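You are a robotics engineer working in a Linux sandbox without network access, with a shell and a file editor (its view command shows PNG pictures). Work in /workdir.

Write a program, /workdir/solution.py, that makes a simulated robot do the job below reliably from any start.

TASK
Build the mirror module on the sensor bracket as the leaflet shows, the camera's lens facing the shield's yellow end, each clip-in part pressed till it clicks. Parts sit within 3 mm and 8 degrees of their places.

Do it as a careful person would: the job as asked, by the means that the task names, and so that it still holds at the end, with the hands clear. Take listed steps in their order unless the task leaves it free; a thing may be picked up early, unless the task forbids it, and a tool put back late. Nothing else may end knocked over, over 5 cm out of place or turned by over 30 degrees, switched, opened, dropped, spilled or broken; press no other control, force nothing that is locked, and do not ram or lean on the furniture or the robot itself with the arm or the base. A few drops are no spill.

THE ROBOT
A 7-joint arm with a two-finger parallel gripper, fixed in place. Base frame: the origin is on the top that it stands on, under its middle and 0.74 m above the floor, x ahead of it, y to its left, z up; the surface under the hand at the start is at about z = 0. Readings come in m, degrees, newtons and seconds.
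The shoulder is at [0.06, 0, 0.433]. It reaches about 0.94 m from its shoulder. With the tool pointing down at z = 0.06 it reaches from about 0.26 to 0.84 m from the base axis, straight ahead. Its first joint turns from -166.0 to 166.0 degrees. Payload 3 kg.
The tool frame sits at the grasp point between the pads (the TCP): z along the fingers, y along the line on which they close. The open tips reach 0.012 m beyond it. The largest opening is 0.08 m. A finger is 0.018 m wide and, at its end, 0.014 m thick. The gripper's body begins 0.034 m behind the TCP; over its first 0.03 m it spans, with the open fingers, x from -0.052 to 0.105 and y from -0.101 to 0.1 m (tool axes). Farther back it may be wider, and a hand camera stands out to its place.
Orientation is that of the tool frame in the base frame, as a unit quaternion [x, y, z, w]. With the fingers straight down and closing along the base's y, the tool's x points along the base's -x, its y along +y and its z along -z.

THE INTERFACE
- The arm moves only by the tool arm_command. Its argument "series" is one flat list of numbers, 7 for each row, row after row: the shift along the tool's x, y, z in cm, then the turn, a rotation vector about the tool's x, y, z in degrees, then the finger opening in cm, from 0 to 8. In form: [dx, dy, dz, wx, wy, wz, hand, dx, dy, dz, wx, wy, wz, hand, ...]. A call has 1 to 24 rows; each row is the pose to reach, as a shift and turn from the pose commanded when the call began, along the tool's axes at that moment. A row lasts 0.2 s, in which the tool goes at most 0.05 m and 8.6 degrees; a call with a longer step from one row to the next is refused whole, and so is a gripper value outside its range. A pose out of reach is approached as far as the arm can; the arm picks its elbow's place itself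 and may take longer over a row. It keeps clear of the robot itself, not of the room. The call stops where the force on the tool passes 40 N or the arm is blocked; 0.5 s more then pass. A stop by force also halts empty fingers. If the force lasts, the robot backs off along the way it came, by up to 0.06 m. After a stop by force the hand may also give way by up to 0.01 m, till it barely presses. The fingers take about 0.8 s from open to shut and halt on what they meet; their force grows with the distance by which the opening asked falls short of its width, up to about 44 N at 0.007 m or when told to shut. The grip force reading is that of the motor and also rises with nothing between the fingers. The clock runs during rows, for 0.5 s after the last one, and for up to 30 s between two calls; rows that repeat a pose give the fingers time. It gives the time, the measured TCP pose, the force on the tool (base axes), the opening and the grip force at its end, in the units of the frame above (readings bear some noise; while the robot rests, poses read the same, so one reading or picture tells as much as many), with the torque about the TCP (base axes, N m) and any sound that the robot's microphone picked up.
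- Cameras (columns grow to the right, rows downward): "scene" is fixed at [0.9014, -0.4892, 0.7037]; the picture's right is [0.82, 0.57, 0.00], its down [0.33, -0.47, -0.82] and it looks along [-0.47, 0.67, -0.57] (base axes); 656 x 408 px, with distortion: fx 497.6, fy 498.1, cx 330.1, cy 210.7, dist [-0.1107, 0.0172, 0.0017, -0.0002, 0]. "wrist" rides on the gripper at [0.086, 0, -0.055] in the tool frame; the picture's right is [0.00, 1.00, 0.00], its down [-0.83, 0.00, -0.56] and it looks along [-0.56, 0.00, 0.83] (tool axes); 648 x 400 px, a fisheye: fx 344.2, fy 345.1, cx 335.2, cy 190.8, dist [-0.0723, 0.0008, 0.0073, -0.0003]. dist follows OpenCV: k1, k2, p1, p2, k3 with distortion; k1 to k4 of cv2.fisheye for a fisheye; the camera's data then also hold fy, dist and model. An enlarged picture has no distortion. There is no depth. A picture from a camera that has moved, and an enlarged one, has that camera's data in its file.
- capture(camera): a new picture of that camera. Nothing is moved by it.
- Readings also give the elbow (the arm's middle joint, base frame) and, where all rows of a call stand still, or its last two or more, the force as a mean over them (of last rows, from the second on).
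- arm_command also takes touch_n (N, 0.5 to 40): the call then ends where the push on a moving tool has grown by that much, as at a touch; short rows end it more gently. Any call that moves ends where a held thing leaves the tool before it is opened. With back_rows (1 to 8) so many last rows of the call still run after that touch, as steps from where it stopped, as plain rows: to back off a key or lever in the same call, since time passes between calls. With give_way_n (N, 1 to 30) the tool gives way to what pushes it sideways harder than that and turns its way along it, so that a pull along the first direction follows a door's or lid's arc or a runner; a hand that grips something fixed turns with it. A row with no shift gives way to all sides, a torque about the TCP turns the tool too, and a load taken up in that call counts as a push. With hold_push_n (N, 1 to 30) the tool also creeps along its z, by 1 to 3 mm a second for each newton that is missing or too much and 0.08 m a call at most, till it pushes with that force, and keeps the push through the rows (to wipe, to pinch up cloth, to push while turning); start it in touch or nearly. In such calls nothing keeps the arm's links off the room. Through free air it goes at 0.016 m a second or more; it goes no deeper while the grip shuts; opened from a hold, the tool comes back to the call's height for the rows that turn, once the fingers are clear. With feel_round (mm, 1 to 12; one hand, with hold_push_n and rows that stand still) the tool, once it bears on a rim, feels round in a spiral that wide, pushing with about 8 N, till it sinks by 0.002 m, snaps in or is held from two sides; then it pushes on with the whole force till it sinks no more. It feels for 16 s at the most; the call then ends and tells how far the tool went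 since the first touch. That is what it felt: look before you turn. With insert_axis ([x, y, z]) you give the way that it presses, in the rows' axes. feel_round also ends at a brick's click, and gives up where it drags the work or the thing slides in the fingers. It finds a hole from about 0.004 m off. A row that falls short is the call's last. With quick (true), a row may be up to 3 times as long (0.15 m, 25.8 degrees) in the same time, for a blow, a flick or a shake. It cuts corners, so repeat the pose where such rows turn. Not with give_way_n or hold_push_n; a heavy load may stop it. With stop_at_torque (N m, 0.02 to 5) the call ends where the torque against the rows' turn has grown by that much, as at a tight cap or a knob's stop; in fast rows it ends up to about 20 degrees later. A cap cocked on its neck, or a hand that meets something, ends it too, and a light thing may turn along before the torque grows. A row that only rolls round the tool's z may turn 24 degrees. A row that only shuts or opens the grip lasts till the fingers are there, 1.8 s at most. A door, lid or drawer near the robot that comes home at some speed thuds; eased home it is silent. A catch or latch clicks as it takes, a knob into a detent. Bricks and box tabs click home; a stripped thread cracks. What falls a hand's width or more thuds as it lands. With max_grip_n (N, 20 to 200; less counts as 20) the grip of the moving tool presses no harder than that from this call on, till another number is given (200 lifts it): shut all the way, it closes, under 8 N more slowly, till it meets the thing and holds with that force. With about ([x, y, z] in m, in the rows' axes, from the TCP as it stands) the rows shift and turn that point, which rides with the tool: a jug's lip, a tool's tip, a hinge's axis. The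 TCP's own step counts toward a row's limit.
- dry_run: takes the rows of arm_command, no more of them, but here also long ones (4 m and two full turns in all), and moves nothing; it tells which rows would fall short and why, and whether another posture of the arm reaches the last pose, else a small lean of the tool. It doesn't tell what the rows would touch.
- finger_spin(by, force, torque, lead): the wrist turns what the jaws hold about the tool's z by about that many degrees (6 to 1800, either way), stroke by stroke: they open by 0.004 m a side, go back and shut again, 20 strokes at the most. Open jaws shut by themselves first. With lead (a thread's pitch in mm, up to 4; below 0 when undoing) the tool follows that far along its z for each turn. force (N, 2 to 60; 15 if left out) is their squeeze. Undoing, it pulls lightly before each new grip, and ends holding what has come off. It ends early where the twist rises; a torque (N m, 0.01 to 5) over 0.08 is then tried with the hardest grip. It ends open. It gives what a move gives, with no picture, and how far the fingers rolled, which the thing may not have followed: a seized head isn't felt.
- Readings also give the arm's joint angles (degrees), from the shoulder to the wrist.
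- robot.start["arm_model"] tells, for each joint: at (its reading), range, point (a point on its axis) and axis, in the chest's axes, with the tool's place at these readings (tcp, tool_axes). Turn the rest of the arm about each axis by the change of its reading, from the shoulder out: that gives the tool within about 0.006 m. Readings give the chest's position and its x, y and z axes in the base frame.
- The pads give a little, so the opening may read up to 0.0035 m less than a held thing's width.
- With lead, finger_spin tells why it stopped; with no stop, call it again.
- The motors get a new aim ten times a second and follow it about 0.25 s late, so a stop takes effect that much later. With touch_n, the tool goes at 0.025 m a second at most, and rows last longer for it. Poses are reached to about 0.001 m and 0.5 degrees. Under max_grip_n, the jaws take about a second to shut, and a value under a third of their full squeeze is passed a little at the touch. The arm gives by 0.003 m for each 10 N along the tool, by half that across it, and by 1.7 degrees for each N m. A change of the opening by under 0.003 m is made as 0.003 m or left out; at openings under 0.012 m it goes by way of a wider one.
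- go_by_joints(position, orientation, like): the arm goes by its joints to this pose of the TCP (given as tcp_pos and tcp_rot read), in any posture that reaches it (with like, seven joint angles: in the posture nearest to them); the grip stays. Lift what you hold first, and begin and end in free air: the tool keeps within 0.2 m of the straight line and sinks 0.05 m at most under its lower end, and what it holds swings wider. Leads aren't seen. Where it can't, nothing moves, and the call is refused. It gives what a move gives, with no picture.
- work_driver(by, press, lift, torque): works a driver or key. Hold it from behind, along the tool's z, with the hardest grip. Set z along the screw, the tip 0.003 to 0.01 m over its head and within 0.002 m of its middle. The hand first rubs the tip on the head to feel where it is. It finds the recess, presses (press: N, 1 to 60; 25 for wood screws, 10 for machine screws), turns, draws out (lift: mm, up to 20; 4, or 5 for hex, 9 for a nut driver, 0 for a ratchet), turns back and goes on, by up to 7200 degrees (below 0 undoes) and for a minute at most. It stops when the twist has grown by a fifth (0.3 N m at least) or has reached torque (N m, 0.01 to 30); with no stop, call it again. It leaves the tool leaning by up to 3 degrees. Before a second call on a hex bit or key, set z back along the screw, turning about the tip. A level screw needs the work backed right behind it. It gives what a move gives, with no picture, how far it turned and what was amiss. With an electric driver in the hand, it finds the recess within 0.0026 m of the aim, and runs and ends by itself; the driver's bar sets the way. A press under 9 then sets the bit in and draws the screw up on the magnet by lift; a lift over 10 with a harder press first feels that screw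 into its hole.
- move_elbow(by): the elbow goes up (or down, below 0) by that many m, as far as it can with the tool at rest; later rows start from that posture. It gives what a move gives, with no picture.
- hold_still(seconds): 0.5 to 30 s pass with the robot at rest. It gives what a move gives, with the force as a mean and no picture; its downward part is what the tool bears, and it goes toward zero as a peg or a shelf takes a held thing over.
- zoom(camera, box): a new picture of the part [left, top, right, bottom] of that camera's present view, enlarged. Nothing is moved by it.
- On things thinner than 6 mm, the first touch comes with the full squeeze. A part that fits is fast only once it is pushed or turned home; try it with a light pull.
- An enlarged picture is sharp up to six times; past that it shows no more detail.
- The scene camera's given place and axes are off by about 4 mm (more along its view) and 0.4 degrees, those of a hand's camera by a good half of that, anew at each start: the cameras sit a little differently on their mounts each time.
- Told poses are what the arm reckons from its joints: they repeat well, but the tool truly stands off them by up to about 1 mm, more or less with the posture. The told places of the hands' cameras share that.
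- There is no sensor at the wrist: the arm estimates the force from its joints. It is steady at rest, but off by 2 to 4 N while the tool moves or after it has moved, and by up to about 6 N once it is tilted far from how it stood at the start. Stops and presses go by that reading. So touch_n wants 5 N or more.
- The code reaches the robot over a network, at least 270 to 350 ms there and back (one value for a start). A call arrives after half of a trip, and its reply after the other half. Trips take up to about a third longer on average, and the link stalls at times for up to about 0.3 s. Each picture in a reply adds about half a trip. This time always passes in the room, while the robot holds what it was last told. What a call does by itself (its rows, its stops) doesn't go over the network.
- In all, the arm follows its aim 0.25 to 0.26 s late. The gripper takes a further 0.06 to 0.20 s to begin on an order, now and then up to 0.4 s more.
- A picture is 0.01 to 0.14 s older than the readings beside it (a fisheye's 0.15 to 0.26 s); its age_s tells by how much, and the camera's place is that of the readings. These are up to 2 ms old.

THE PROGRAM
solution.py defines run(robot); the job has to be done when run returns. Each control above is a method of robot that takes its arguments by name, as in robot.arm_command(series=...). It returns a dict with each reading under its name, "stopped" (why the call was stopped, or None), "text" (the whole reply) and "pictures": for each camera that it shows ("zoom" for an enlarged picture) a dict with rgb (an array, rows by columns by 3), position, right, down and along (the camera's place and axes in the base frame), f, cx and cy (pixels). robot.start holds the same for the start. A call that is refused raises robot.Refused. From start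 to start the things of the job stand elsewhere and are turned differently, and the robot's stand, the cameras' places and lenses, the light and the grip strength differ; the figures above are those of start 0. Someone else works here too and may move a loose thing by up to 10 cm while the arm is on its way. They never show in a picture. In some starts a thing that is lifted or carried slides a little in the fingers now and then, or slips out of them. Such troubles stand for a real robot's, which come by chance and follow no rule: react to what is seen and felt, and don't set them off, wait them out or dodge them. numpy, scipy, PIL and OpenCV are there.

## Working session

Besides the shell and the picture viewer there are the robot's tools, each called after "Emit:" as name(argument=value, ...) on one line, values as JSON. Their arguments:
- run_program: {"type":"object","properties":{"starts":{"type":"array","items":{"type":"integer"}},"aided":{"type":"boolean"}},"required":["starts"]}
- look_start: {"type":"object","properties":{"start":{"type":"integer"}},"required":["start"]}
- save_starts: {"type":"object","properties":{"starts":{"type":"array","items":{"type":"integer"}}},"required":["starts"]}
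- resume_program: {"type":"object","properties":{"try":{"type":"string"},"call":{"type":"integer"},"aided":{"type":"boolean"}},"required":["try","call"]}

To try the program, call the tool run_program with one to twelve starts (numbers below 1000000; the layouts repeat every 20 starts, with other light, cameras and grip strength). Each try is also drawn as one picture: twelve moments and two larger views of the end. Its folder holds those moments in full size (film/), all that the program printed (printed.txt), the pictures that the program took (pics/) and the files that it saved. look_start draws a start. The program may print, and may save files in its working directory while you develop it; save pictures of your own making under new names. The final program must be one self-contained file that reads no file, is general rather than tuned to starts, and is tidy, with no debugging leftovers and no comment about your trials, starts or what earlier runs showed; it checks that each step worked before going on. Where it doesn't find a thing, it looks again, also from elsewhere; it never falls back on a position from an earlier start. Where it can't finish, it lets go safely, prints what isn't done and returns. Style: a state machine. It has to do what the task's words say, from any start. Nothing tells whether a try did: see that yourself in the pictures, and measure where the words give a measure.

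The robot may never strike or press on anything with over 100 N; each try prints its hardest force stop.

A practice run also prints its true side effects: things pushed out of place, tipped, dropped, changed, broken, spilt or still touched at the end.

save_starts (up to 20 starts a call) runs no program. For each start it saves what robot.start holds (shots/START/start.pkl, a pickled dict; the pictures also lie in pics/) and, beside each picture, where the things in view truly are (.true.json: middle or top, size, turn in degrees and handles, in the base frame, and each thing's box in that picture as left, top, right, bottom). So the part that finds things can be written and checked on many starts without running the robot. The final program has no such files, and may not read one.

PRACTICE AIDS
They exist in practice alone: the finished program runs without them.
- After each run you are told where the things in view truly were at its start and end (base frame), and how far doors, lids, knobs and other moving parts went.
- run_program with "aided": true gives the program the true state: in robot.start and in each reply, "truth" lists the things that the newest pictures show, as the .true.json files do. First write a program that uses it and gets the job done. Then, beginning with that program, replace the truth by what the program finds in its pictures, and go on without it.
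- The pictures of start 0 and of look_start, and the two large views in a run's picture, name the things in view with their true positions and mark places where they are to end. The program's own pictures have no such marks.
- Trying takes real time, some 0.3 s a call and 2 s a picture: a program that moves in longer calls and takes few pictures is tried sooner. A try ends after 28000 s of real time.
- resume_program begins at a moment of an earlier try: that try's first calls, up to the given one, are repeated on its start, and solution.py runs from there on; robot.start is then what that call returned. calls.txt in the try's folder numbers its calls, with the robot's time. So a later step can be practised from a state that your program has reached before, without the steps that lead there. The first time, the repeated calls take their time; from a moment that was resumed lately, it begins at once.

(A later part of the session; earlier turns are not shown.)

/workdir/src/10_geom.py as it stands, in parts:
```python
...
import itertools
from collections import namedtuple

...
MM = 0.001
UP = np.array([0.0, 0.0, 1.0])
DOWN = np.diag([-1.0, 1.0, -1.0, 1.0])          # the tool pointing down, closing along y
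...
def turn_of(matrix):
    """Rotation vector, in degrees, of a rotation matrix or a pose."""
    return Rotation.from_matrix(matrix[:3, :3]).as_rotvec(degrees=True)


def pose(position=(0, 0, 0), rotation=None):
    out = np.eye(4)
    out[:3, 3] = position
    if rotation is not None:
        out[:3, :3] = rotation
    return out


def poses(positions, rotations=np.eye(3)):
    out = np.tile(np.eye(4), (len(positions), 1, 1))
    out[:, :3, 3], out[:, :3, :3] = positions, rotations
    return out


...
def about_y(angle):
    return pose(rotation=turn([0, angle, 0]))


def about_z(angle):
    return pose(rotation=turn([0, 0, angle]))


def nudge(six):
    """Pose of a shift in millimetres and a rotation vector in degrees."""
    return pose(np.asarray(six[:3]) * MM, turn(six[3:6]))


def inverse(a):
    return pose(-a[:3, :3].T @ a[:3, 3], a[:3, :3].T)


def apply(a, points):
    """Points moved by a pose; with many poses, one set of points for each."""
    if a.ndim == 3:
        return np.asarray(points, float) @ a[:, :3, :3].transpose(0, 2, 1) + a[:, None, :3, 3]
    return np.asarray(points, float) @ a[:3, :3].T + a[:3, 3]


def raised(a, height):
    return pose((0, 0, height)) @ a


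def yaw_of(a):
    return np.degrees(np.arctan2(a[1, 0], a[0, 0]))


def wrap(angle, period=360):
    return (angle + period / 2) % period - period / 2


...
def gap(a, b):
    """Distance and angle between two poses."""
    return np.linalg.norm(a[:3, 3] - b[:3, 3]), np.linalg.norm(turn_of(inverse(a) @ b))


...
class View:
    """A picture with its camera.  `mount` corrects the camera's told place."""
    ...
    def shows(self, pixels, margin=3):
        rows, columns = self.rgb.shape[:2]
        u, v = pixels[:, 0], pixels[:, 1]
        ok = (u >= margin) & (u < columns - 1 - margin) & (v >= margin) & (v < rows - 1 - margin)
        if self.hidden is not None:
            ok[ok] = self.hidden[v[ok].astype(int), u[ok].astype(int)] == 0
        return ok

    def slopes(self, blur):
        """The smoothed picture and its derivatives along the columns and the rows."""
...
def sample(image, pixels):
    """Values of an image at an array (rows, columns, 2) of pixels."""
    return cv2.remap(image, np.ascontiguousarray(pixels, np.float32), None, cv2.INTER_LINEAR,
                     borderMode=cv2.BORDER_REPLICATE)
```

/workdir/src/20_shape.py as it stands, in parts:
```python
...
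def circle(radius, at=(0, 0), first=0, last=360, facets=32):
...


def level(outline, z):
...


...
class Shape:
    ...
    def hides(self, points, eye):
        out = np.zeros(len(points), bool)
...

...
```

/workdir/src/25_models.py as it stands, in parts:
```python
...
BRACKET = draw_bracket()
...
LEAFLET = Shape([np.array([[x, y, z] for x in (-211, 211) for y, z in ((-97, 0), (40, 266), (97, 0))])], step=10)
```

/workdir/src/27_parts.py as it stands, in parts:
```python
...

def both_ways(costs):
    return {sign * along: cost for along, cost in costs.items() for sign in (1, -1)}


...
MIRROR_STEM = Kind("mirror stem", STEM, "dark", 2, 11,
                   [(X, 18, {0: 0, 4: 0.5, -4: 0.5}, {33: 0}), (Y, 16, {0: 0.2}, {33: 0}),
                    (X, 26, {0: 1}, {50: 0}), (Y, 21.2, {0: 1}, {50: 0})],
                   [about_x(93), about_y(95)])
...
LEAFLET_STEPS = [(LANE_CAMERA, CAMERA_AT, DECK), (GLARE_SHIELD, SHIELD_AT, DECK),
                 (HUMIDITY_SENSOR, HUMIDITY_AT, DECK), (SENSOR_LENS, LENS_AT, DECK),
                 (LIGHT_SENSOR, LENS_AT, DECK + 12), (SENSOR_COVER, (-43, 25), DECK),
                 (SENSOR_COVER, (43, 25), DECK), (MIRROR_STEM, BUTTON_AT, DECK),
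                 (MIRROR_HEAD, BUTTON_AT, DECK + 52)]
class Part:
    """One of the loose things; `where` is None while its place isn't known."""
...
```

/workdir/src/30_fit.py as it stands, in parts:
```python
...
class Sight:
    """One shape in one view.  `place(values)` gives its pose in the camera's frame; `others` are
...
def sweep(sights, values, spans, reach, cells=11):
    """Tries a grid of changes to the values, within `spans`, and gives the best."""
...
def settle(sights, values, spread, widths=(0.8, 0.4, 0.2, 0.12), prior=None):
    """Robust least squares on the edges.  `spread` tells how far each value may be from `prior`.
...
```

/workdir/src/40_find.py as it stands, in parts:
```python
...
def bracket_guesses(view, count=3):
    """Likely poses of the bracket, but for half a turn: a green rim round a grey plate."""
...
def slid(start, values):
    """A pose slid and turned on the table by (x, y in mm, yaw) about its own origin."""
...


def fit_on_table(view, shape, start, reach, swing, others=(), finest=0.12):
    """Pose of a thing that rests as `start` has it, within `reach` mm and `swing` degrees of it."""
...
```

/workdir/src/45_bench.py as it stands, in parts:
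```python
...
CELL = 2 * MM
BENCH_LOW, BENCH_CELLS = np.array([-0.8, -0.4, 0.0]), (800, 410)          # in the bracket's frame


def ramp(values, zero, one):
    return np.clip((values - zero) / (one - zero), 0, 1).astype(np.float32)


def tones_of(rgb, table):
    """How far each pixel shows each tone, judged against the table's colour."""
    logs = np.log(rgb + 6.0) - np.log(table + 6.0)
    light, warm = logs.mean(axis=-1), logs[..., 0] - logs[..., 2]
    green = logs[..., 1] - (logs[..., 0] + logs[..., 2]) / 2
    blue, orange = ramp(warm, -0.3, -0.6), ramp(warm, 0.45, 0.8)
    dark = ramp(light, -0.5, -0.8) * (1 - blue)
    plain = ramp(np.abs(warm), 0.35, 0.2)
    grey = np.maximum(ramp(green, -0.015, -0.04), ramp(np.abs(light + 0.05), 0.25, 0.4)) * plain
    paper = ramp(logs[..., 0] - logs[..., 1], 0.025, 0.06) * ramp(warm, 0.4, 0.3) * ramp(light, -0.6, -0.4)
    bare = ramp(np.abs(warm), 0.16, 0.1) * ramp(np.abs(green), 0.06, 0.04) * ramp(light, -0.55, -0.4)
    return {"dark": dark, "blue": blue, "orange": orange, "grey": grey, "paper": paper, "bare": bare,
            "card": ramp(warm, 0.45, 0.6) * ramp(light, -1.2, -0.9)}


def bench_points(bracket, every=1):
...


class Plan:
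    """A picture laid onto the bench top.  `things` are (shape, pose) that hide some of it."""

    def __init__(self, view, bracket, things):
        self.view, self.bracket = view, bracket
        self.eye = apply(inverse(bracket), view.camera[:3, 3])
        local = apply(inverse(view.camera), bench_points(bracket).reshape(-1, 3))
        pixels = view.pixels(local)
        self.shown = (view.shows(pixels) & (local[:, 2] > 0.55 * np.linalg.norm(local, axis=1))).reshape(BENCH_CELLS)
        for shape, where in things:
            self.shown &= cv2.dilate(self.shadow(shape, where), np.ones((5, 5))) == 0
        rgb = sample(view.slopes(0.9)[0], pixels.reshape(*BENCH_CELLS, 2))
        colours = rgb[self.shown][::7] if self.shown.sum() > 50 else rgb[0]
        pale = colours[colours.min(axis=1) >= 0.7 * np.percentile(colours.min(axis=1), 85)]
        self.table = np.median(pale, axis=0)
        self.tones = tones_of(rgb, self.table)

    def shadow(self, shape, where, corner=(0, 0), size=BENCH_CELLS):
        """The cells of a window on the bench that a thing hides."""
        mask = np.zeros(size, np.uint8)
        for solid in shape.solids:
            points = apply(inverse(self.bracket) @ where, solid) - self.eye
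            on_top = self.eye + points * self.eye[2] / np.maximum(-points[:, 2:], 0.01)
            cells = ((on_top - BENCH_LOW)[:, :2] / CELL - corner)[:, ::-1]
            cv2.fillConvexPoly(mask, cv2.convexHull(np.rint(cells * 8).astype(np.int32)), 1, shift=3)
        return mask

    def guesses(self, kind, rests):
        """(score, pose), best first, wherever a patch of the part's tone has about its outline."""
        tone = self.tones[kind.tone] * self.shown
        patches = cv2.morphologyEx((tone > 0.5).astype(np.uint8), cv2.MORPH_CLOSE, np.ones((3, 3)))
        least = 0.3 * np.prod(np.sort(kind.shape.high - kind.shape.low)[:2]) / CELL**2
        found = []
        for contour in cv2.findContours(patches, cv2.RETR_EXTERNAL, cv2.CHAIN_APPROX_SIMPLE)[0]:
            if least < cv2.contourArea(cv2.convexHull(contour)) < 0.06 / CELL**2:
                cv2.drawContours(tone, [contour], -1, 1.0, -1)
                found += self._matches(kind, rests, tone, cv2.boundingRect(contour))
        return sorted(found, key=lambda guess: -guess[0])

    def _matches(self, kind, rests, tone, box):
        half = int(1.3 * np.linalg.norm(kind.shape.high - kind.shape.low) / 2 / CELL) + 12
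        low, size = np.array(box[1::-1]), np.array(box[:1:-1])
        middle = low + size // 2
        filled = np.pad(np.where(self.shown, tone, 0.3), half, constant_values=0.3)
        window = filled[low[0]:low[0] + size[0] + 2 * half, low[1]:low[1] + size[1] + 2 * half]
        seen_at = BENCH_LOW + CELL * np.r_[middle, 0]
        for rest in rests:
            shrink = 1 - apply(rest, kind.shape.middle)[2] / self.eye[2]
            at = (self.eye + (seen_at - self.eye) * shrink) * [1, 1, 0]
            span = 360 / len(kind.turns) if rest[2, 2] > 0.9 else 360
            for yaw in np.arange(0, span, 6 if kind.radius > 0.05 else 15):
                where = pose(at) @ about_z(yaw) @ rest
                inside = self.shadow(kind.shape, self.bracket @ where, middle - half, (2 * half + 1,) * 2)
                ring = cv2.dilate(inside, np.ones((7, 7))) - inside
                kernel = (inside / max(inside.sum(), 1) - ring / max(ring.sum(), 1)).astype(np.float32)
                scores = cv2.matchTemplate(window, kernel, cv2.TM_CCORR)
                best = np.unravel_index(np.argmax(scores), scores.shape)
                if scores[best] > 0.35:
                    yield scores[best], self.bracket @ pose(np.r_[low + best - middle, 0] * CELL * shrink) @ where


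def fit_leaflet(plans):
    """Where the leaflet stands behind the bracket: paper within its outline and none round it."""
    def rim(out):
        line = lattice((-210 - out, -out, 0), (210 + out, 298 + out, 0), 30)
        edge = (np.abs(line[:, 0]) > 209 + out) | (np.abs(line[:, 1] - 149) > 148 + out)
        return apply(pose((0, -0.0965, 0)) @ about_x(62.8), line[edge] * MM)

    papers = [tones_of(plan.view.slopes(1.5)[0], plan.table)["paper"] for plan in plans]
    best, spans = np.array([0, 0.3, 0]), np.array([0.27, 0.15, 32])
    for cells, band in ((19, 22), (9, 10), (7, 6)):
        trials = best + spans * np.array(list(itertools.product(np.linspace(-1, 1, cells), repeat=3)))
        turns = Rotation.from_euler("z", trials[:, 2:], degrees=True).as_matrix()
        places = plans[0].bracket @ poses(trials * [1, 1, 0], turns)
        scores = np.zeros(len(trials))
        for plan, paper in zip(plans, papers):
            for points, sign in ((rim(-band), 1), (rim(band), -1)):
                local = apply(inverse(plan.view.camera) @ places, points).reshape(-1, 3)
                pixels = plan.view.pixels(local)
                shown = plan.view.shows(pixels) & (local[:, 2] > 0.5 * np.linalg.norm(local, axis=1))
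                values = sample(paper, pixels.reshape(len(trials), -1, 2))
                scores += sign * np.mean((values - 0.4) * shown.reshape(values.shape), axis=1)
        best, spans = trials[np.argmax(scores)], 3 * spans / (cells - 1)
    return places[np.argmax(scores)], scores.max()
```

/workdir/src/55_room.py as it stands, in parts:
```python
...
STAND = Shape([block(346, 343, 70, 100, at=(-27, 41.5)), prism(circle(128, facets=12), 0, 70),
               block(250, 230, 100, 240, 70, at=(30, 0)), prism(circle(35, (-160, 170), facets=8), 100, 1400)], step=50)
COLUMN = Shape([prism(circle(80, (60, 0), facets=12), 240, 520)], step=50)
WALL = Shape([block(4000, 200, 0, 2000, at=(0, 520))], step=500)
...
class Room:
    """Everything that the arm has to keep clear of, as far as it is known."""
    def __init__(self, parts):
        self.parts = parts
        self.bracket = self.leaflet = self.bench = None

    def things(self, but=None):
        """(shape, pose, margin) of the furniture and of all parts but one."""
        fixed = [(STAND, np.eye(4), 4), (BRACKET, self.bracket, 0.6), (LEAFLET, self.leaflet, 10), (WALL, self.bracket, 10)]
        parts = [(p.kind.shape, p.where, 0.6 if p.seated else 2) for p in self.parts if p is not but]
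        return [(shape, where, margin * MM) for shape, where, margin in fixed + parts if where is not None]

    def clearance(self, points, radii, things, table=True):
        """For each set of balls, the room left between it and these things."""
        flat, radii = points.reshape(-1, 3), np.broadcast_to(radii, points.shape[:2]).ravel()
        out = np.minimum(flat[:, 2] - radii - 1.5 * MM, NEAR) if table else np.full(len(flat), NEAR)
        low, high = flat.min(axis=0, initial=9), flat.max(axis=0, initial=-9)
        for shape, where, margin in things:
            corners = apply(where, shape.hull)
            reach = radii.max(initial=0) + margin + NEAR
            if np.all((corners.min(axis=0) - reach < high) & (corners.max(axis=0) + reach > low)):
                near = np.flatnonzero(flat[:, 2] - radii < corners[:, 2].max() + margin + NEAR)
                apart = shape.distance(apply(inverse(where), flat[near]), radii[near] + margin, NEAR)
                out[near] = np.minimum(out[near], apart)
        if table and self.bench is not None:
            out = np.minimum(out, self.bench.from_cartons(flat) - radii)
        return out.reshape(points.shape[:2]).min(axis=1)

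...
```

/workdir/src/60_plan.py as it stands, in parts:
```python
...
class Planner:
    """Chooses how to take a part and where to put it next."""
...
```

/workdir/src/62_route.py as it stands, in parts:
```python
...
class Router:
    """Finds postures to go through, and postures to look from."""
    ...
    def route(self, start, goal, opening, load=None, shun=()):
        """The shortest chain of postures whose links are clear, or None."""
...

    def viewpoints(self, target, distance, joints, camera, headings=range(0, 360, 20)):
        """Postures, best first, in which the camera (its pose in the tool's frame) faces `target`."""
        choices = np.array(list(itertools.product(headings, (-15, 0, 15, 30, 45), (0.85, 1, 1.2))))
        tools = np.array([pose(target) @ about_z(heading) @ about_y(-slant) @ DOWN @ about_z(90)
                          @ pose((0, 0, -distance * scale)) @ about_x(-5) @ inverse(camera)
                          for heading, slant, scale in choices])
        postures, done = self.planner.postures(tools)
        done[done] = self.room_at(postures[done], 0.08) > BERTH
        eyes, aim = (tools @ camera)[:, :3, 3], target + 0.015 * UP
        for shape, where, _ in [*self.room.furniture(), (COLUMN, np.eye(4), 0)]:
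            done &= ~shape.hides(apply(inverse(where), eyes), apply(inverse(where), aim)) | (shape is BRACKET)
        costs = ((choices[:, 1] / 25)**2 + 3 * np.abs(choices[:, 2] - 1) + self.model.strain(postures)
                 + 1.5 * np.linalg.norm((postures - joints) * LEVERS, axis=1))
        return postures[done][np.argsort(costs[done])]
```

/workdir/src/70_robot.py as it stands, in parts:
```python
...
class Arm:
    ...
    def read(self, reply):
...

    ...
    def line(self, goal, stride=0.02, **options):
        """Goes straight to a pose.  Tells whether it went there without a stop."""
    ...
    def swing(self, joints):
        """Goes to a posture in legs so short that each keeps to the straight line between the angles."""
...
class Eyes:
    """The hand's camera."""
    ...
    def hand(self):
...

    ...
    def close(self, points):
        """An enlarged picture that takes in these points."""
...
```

```bash
cd /workdir && python3 - <<'EOF'
p='/workdir/src/45_bench.py'
s=open(p).read()
a=s.index('class Plan:'); b=s.index('def fit_leaflet')
s=s[:a]+'''class Plan:
    """A picture laid onto the bench top.  `things` are (shape, pose) that hide some of it."""

    def __init__(self, view, bracket, things):
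        self.view, self.bracket, self.things = view, bracket, []
        self.eye = apply(inverse(bracket), view.camera[:3, 3])
        local = apply(inverse(view.camera), bench_points(bracket).reshape(-1, 3))
        pixels = view.pixels(local)
        self.framed = (view.shows(pixels) & (local[:, 2] > 0.55 * np.linalg.norm(local, axis=1))).reshape(BENCH_CELLS)
        self.shown = self.framed.copy()
        for shape, where in things:
            self.hide(shape, where)
        rgb = sample(view.slopes(0.9)[0], pixels.reshape(*BENCH_CELLS, 2))
        colours = rgb[self.shown][::7] if self.shown.sum() > 50 else rgb[0]
        self.table = np.median(colours[colours.min(axis=1) >= 0.7 * np.percentile(colours.min(axis=1), 75)], axis=0)
        self.tones = tones_of(rgb, self.table)

    def hide(self, shape, where):
        self.things.append((shape, where))
        self.shown &= cv2.dilate(self.shadow(shape, where), np.ones((5, 5))) == 0

    def shadow(self, shape, where, corner=(0, 0), size=BENCH_CELLS):
        """The cells of a window on the bench that a thing hides."""
        mask = np.zeros(size, np.uint8)
        for solid in shape.solids:
            points = apply(inverse(self.bracket) @ where, solid) - self.eye
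            on_top = self.eye + points * self.eye[2] / np.maximum(-points[:, 2:], 0.01)
            cells = ((on_top - BENCH_LOW)[:, :2] / CELL - corner)[:, ::-1]
            cv2.fillConvexPoly(mask, cv2.convexHull(np.rint(cells * 8).astype(np.int32)), 1, shift=3)
        return mask

    def cartons(self):
        """The cells that show cardboard in large patches."""
        card = cv2.morphologyEx(((self.tones["card"] > 0.5) & self.shown).astype(np.uint8), cv2.MORPH_OPEN, np.ones((5, 5)))
        out = np.zeros(BENCH_CELLS, np.uint8)
        for contour in cv2.findContours(card, cv2.RETR_EXTERNAL, cv2.CHAIN_APPROX_SIMPLE)[0]:
            if cv2.contourArea(contour) > 0.0035 / CELL**2:
                cv2.drawContours(out, [contour], -1, 1, -1)
        return cv2.morphologyEx(out, cv2.MORPH_CLOSE, np.ones((25, 25))) > 0

    def patches(self):
        """Outlines of whatever lies on the bench and isn't known."""
        odd = (self.tones["bare"] < 0.5) & self.shown & ~self.cartons() & STREWN
        odd = cv2.morphologyEx(odd.astype(np.uint8), cv2.MORPH_CLOSE, np.ones((3, 3)))
        odd = cv2.morphologyEx(odd, cv2.MORPH_OPEN, np.ones((3, 3)))
        outlines = cv2.findContours(odd, cv2.RETR_EXTERNAL, cv2.CHAIN_APPROX_SIMPLE)[0]
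        return [line for line in outlines if cv2.contourArea(line) > 0.00018 / CELL**2]

    def points(self, outline):
        cells = outline.reshape(-1, 2)[:, ::-1]
        return apply(self.bracket, BENCH_LOW + CELL * level(cells, 0))

    def guesses(self, kind, rests):
        """(score, pose), best first, wherever a patch has about the part's outline and tone."""
        side = np.prod(np.sort(kind.shape.high - kind.shape.low)[:2]) / CELL**2
        found = []
        for outline in self.patches():
            patch = cv2.drawContours(np.zeros(BENCH_CELLS, np.float32), [outline], -1, 1.0, -1)
            if patch.sum() > 0.4 * side and np.sum(patch * self.tones[kind.tone]) > 0.25 * side:
                found += self._matches(kind, rests, patch, cv2.boundingRect(outline))
        return sorted(found, key=lambda guess: -guess[0])

    def _matches(self, kind, rests, patch, box):
        half = int(0.65 * np.linalg.norm(kind.shape.high - kind.shape.low) / CELL) + 12
        low, size = np.array(box[1::-1]), np.array(box[:1:-1])
        middle = low + size // 2
        window = np.s_[low[0]:low[0] + size[0] + 2 * half, low[1]:low[1] + size[1] + 2 * half]
        filled = np.pad(np.where(self.shown, patch, 0.4), half, constant_values=0.4)[window]
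        tone = np.pad(self.tones[kind.tone] * self.shown, half)[window]
        seen_at = BENCH_LOW + CELL * np.r_[middle, 0]
        for rest in rests:
            shrink = 1 - apply(rest, kind.shape.middle)[2] / self.eye[2]
            at = (self.eye + (seen_at - self.eye) * shrink) * [1, 1, 0]
            span = 360 / len(kind.turns) if abs(rest[2, 2]) > 0.9 else 360
            for yaw in np.arange(0, span, 6 if kind.radius > 0.05 else 15):
                where = pose(at) @ about_z(yaw) @ rest
                inside = self.shadow(kind.shape, self.bracket @ where, middle - half, (2 * half + 1,) * 2)
                ring = cv2.dilate(inside, np.ones((7, 7))) - inside
                inside, ring = (mask.astype(np.float32) / max(mask.sum(), 1) for mask in (inside, ring))
                scores = cv2.matchTemplate(filled, inside - ring, cv2.TM_CCORR)
                scores *= ramp(cv2.matchTemplate(tone, inside, cv2.TM_CCORR), 0.05, 0.25)
                best = np.unravel_index(np.argmax(scores), scores.shape)
                if scores[best] > 0.4:
                    yield scores[best], self.bracket @ pose(np.r_[low + best - middle, 0] * CELL * shrink) @ where

    def best_fit(self, kind, rests):
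        """(share of its edges that are borne out, pose) of the likeliest place of a part."""
        tried, best = [], (0.0, None)
        for _, guess in self.guesses(kind, rests):
            if len(tried) < 6 + 3 * len(rests) and not any(kind.alike(guess, other, 0.012, 25) for other in tried):
                tried.append(guess)
                best = max(best, self.fit(kind, guess, 6, 0 if kind.round and abs(guess[2, 2]) > 0.9 else 10), key=first)
        return best

    def fit(self, kind, guess, reach, swing):
        where, share = fit_on_table(self.view, kind.shape, guess, reach, swing, self.things, 0.2)
        hidden = self.shadow(kind.shape, where) > 0
        whole = hidden.any() and self.framed[hidden].mean() > 0.6 and self.shown[hidden].mean() > 0.45
        return share * whole, where


def first(pair):
    return pair[0]


class Bench:
    """What the pictures have shown of the bench top, in cells of a centimetre."""

    def __init__(self, bracket):
        self.bracket, self.points = bracket, bench_points(bracket, 5)
        self.table, self.card = np.zeros((2, *self.points.shape[:2]), bool)
        self.to_carton = np.ones(self.table.shape)
        self.forget()

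    def forget(self):
        self.looks = np.zeros(self.table.shape)

    def add(self, plan):
        shown, card = plan.shown[2::5, 2::5], plan.cartons()[2::5, 2::5] & STREWN[2::5, 2::5]
        bare = shown & (plan.tones["bare"][2::5, 2::5] > 0.5)
        steep = np.linalg.norm((self.points - plan.view.camera[:3, 3])[..., :2], axis=-1) < 1.3 * plan.eye[2]
        self.table |= bare
        self.card |= card
        self.looks += np.where((bare & steep) | card, 1, 0.3 * shown)
        boxes = cv2.morphologyEx((self.card & ~self.table).astype(np.uint8), cv2.MORPH_CLOSE, np.ones((5, 5)))
        self.to_carton = (cv2.distanceTransform(1 - boxes, cv2.DIST_L2, 5) - 1.5) * 5 * CELL

    def from_cartons(self, points):
        cells = ((apply(inverse(self.bracket), points) - BENCH_LOW)[:, :2] / (5 * CELL)).astype(int)
        cells = np.clip(cells, 0, np.subtract(self.table.shape, 1))
        return np.maximum(self.to_carton[cells[:, 0], cells[:, 1]], points[:, 2] - CARTON_HEIGHT)

    def bare_spots(self, radius):
        """Points with nothing but bench top, or parts that are known, this far round them."""
        top = cv2.morphologyEx(self.table.astype(np.uint8), cv2.MORPH_CLOSE, np.ones((9, 9))) & STREWN[2::5, 2::5]
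        apart = np.minimum(cv2.distanceTransform(top, cv2.DIST_L2, 5) * 5 * CELL, self.to_carton - 0.06)
        return self.points[::2, ::2][apart[::2, ::2] > radius]

    def unexplained(self, things, shoulder):
        """Cells within reach that no picture has shown bare and that no known thing stands on."""
        open_ = (self.looks < 0.9) & STREWN[2::5, 2::5] & (self.to_carton > 0)
        open_ &= np.linalg.norm((self.points - shoulder)[..., :2], axis=-1) < 0.93
        for shape, where in things:
            for height in (0.01, 0.08):
                points = apply(inverse(where), self.points[open_] + height * UP)
                open_[open_] = shape.distance(points, np.zeros(len(points)), 1.0) > 0.016
        return open_


'''+s[b:]
s=s.replace('''# in the bracket's frame
''','''# in the bracket's frame
STREWN = np.zeros(BENCH_CELLS, bool)                                      # where parts may lie
STREWN[60:-60, 22:-30] = True
CARTON_HEIGHT = 0.135
''',1)
s=s.replace('''ramp(light, -0.55, -0.4)
''','''ramp(light, -0.55, -0.4) * (1 - grey)
''')
open(p,'w').write(s)

p='/workdir/src/27_parts.py'
s=open(p).read()
s=s.replace('''

def both_ways''','''
    def apart(self, a, b):
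        """Distance of the part's middle and least angle between two of its poses."""
        distance = np.linalg.norm(apply(a, self.shape.middle) - apply(b, self.shape.middle))
        return distance, min(gap(a @ way_round, b)[1] for way_round in self.turns)

    def alike(self, a, b, distance, angle):
        return np.all(np.less(self.apart(a, b), (distance, angle)))


def both_ways''',1)
s=s.replace("(X, 18, {0: 0, 4: 0.5, -4: 0.5}, {33: 0})","(X, 18, both_ways({0: 0, 4: 0.5, 9: 2}), {33: 0})")
open(p,'w').write(s)

p='/workdir/src/55_room.py'
s=open(p).read()
a=s.index('        self.bracket = self.leaflet'); b=s.index('    def clearance')
s=s[:a]+'''        self.bracket = self.leaflet = self.bench = None
        self.floor = 0.28           # the hand stays above this while it isn't known what stands below

    def furniture(self):
        """(shape, pose, margin) of what is fixed."""
        fixed = [(STAND, np.eye(4), 4), (BRACKET, self.bracket, 0.6), (LEAFLET, self.leaflet, 10), (WALL, self.bracket, 10)]
        return [(shape, where, margin * MM) for shape, where, margin in fixed if where is not None]

    def things(self, but=None):
        """The same with all known parts but one."""
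        return self.furniture() + [(part.kind.shape, part.where, (0.6 if part.seated else 2) * MM)
                                   for part in self.parts if part is not but and part.where is not None]

    def shapes(self, but=None):
        return [(shape, where) for shape, where, _ in self.things(but) if shape is not WALL] + [(COLUMN, np.eye(4))]

'''+s[b:]
s=s.replace("flat[:, 2] - radii - 1.5 * MM","flat[:, 2] - radii - self.floor")
open(p,'w').write(s)

p='/workdir/src/40_find.py'
s=open(p).read()
s+='''

def fit_freely(view, shape, start, spread, others, starts=([0] * 6,), spans=None):
    """Pose near `start` in all six ways, about `start`'s origin; `spread` tells how far it may be.
    Where `spans` are given, that far round each of the `starts` is searched first."""
    back = inverse(view.camera) @ start[0]
    sights = [Sight(view, shape, lambda v: back @ nudge(v) @ start[1], others)]
    fits = [settle(sights, np.zeros(6), spread)]
    for values in starts if spans else ():
        values = np.array(values, float)
        lever = np.linalg.norm(shape.high - shape.low) / 2 / MM
        for scale in (1, 0.3):
            reach = scale * (1.3 * max(spans[:3]) + np.radians(max(spans[3:])) * lever)
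            values = sweep(sights, values, scale * np.array(spans), reach)
        fits.append(settle(sights, values, spread, prior=values * (np.array(spans) > 0)))
    values, share = max(fits, key=lambda fit: fit[1] + 0.02 * (fit is fits[0]))
    return start[0] @ nudge(values) @ start[1], share


def calibrate(views, rough, others):
    """The bracket's pose and the camera's mount, from views of the bracket and its rough pose in each."""
    bracket = rough[0]

    def placer(view, k):
        return lambda v: inverse(view.told @ nudge(v[3:9])) @ slid(bracket, v[:3] + v[9 + 3 * k:12 + 3 * k])

    sights = [Sight(view, BRACKET, placer(view, k), hand) for k, (view, hand) in enumerate(zip(views, others))]
    own = [[*(where - bracket)[:2, 3] / MM, wrap(yaw_of(where) - yaw_of(bracket))] for where in rough]
    values, share = settle(sights, np.r_[np.zeros(9), np.ravel(own)],
                           [20, 20, 5, 3, 3, 3, 0.4, 0.4, 0.4] + [0.2, 0.2, 0.04] * len(views), (1.2, 0.8, 0.4, 0.2, 0.12))
    return slid(bracket, values[:3]), nudge(values[3:9]), share
'''
open(p,'w').write(s)
EOF
cat > src/80_job.py <<'EOF'


# -------------------------------------------------------------------------------- the state machine

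SURE = 0.55                 # share of a drawing's edges that a picture must bear out


class Stuck(Exception):
    """The job can't be taken further."""


class Job:
    """Each state is a method that does one step, checks it and gives the next state."""

    def __init__(self, robot):
        self.robot, self.arm = robot, Arm(robot)
        self.eyes = Eyes(robot, self.arm)
        self.parts = [Part(kind) for kind, _, _ in LEAFLET_STEPS]
        self.room = Room(self.parts)
        self.planner = Planner(self.arm.model, self.room)
        self.router = Router(self.planner)
        self.step, self.tries = 0, Counter()
        self.part = self.move = None
        self.in_hand = None         # pose of the held part in the tool's frame
        self.last_seen = None       # where a part was before it went missing
        self.dropped = False

    def run(self):
        state = self.find_bracket
        while state is not None:
            state = state()

    # .................................................................................. helpers

    def say(self, text):
        print(text)

    def count(self, what, most):
        """Counts a try at something for the present step, and gives up after the last."""
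        self.tries[self.step, what] += 1
        if self.tries[self.step, what] > most:
            raise Stuck(f"too many tries to {what}")
        return self.tries[self.step, what]

    def travel(self, goal):
        """Goes through free air to a posture.  Tells whether it got there."""
        load = None if self.in_hand is None else (self.part, self.in_hand)
        shun = []
        for _ in range(4):
            chain = self.router.route(self.arm.joints, goal, max(self.arm.width, self.arm.opening), load, shun)
            if chain is None:
                return False
            try:
                for leg in zip(chain, chain[1:]):
                    if not self.arm.swing(leg[1]):
                        return False
                return True
            except self.robot.Refused as refusal:
                self.say(f"refused: {refusal}")
                shun.append(leg)
        return False

    def face(self, target, distance, **options):
        """Brings the camera to face a point."""
        postures = self.router.viewpoints(target, distance, self.arm.joints, self.eyes.place, **options)
        return any(self.travel(posture) for posture in postures[:4])

    def plan_of(self, view, but=None):
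        return Plan(view, self.room.bracket, self.room.shapes(but) + self.eyes.hand())

    def missing(self):
        return [part for part in self.parts if part.where is None]

    # ........................................................................ getting to know the bench

    def bracket_in(self, view, guesses, reach=10):
        fits = [fit_on_table(view, BRACKET, guess @ about_z(half), reach, 5, self.eyes.hand(), 0.4)
                for guess in guesses for half in (0, 180)]
        return max(fits, key=lambda fit: fit[1], default=(None, 0))

    def find_bracket(self):
        """The fixed camera tells roughly where the bracket is; the hand's camera makes sure."""
        self.arm.line(raised(self.arm.tool, max(0.33 - self.arm.tool[2, 3], 0)), 0.04)
        scene = self.eyes.scene()
        guess, share = self.bracket_in(scene, bracket_guesses(scene))
        places = [about_z(bearing) @ pose((0.5, 0, 0)) for bearing in (0, 50, -50, 100, -100)]
        for place in [guess] * (share > 0.35) + places:
            if not self.face(place[:3, 3], 0.5):
                continue
            wide = self.eyes.wide()
            where, share = self.bracket_in(wide, bracket_guesses(wide))
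            self.say(f"bracket {share:.2f}")
            if share > 0.4:
                self.room.bracket = where
                return lambda: self.find_leaflet([scene, wide])
        raise Stuck("the bracket was not found")

    def find_leaflet(self, views):
        """The leaflet is the tallest thing in the arm's way."""
        where, score = fit_leaflet([self.plan_of(view) for view in views])
        self.say(f"leaflet {score:.2f} {where[:2, 3]} {yaw_of(where):.0f}")
        if score < 0.55 and self.count("find the leaflet", 9) < 3:
            self.face(apply(self.room.bracket, [0.12 * (-1)**len(views), 0.12, 0]), 0.5)
            return lambda: self.find_leaflet([*views, self.eyes.wide()])
        self.room.leaflet, self.room.floor = where, CARTON_HEIGHT
        return self.measure_bracket

    def measure_bracket(self):
        """Views from three sides give the bracket's true pose and how the camera sits on the hand."""
        views, rough, hands = [], [], []
        middle, turn_ = self.room.bracket[:3, 3], 40 * self.count("measure the bracket", 3)
        bearing = np.degrees(np.arctan2(middle[1], middle[0]))
        for side in (0, 120, 240):
            if self.face(middle, 0.3, headings=bearing + turn_ + side + np.arange(-30, 31, 10), slant=25):
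                view = self.eyes.close(apply(self.room.bracket, BRACKET.hull))
                where, share = fit_on_table(view, BRACKET, self.room.bracket, 8, 3, self.eyes.hand(), 0.4)
                self.say(f"  view {share:.2f} {where[:2, 3]}")
                if share > 0.4:
                    views, rough, hands = [*views, view], [*rough, where], [*hands, self.eyes.hand()]
        if len(views) < 2:
            return self.measure_bracket
        bracket, mount, share = calibrate(views, rough, hands)
        self.say(f"calibrated {share:.2f} {bracket[:2, 3] * 1000} {yaw_of(bracket):.2f} {mount[:3, 3] * 1000} {turn_of(mount)}")
        if share < 0.4:
            return self.measure_bracket
        self.room.bracket, self.eyes.mount, self.room.bench = bracket, mount, Bench(bracket)
        return self.survey

    def survey(self):
        """Looks at whatever of the bench isn't explained yet, till all parts and cartons are known."""
        bench = self.room.bench
        open_ = bench.unexplained(self.room.shapes(), self.arm.model.shoulder)
        worth = cv2.GaussianBlur(open_.astype(np.float32), (0, 0), 7) * open_
        if self.last_seen is not None:
            worth = np.sqrt(worth) * np.exp(-np.linalg.norm(bench.points - self.last_seen, axis=-1) / 0.1)
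        self.say(f"survey: {open_.sum()} open, worth {worth.max():.2f}, missing {[p.kind.name for p in self.missing()]}")
        if not self.missing() and (worth.max() < 0.3 or self.room.floor < CARTON_HEIGHT):
            self.room.floor, self.last_seen = 1.5 * MM, None
            return self.choose
        if not open_.any() or self.count("look round", 99) % 14 == 0:
            self.count(f"find the {self.missing()[0].kind.name}" if self.missing() else "survey", 2)
            bench.forget()
            self.dropped = True
            return self.survey
        target = bench.points[np.unravel_index(np.argmax(worth), worth.shape)]
        bench.looks += 0.5 * (np.linalg.norm(bench.points - target, axis=-1) < 0.05)
        if self.face(target, 0.42):
            self.take_stock(self.eyes.wide())
        return self.survey

    def take_stock(self, wide):
        """Enlarges each unknown patch of a picture to see whether it is a missing part."""
        plan, done = self.plan_of(wide), []
        for _ in range(12):
            kinds = {part.kind for part in self.missing()}
            guesses = [(score, kind, where) for kind in kinds for score, where in plan.guesses(kind, self.rests(kind))]
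            guesses = [guess for guess in guesses if all(np.linalg.norm(guess[2][:3, 3] - at) > 0.04 for at in done)]
            if not guesses:
                break
            score, kind, where = max(guesses, key=lambda guess: guess[0] + 2 * guess[1].radius)
            done.append(where[:3, 3])
            round_it = level(circle(max(kind.radius + 0.02, 0.085), where[:2, 3], facets=8), 0.015)
            for part in self.recognise(self.plan_of(self.eyes.close(round_it))):
                plan.hide(part.kind.shape, part.where)
        self.room.bench.add(plan)

    def rests(self, kind):
        return kind.rests if self.dropped else kind.rests[:2 if kind is MIRROR_STEM else 1]

    def recognise(self, plan):
        """Gives a place to each missing part that a close picture shows."""
        while self.missing():
            parts = {part.kind: part for part in self.missing()}.values()
            fits = [(*plan.best_fit(part.kind, self.rests(part.kind)), part) for part in parts]
            self.say("   " + " ".join(f"{p.kind.name}={s:.2f}" for s, _, p in fits if s))
            share, where, part = max(fits, key=first)
            if share < SURE:
                break
            part.where = where
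            plan.hide(part.kind.shape, where)
            yield part

    def choose(self):
        for part in self.parts:
            self.say(f"{part.kind.name} {apply(part.where, part.kind.shape.middle).round(4)} {yaw_of(part.where):.1f}")


def run(robot):
    Job(robot).run()
EOF
python3 - <<'EOF'
p='/workdir/src/62_route.py'
s=open(p).read()
s=s.replace("headings=range(0, 360, 20)):","headings=range(0, 360, 20), slant=0):").replace("about_y(-slant) @ DOWN","about_y(-tilt) @ DOWN").replace("for heading, slant, scale in choices","for heading, tilt, scale in choices").replace("(choices[:, 1] / 25)**2","((choices[:, 1] - slant) / 25)**2")
open(p,'w').write(s)
EOF
sed -i 's/^from collections import namedtuple/from collections import Counter, namedtuple/' src/10_geom.py
python3 - <<'EOF'
exec(open('/workdir/dev/lib.py').read())
d=pickle.load(open('/workdir/shots/0/start.pkl','rb'))
T=pose(d['tcp_pos'],Rotation.from_quat(d['tcp_rot']).as_matrix()); place=inverse(T)@View(d['pictures']['wrist']).told
print(place)
for nm,M in (('+90',about_z(90)),('-90',about_z(-90))):
  for tilt in (0,34): print(nm,tilt,(about_y(-tilt)@DOWN@M@inverse(place))[:3,:3].round(2).tolist())
EOF
```

```text
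[[ 0.    -0.826 -0.564  0.085]
 [ 1.    -0.001  0.001  0.   ]
 [-0.002 -0.564  0.826 -0.055]
 [ 0.     0.     0.     1.   ]]
+90 0 [[-0.83, -0.0, -0.56], [0.0, 1.0, -0.0], [0.56, -0.0, -0.83]]
+90 34 [[-1.0, 0.0, -0.01], [0.0, 1.0, -0.0], [0.01, -0.0, -1.0]]
-90 0 [[0.83, 0.0, 0.56], [-0.0, -1.0, 0.0], [0.56, -0.0, -0.83]]
-90 34 [[0.37, 0.0, 0.93], [-0.0, -1.0, 0.0], [0.93, -0.0, -0.37]]
```

```bash
cd /workdir; ls; ls src dev; wc -l src/*.py; cat dev/build.sh
```

```text
__pycache__
dev
mont.py
pics
runs
shots
solution.py
src
start0
dev:
base0.py
build.sh
cal0.pk
cal1.pk
layouts.pk
lib.py
mont.py
t1.py
t10.py
t11.py
t12.py
t13.py
t14.py
t15.py
t16.py
t17.py
t2.py
t3.py
t4.py
t5.py
t6.py
t7.py
t8.py
t9.py
x1.py
x2.py

src:
10_geom.py
20_shape.py
25_models.py
27_parts.py
30_fit.py
40_find.py
45_bench.py
50_arm.py
55_room.py
60_plan.py
62_route.py
70_robot.py
80_job.py
  172 src/10_geom.py
  138 src/20_shape.py
   76 src/25_models.py
   99 src/27_parts.py
  111 src/30_fit.py
   95 src/40_find.py
  207 src/45_bench.py
   69 src/50_arm.py
   89 src/55_room.py
  153 src/60_plan.py
   84 src/62_route.py
   86 src/70_robot.py
  189 src/80_job.py
 1568 total
#!/bin/bash
# build.sh [extra file]: src/*.py (+ an experiment that redefines run) -> solution.py
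cd /workdir && cat src/*.py $1 > solution.py && python3 -m py_compile solution.py && wc -l solution.py
```

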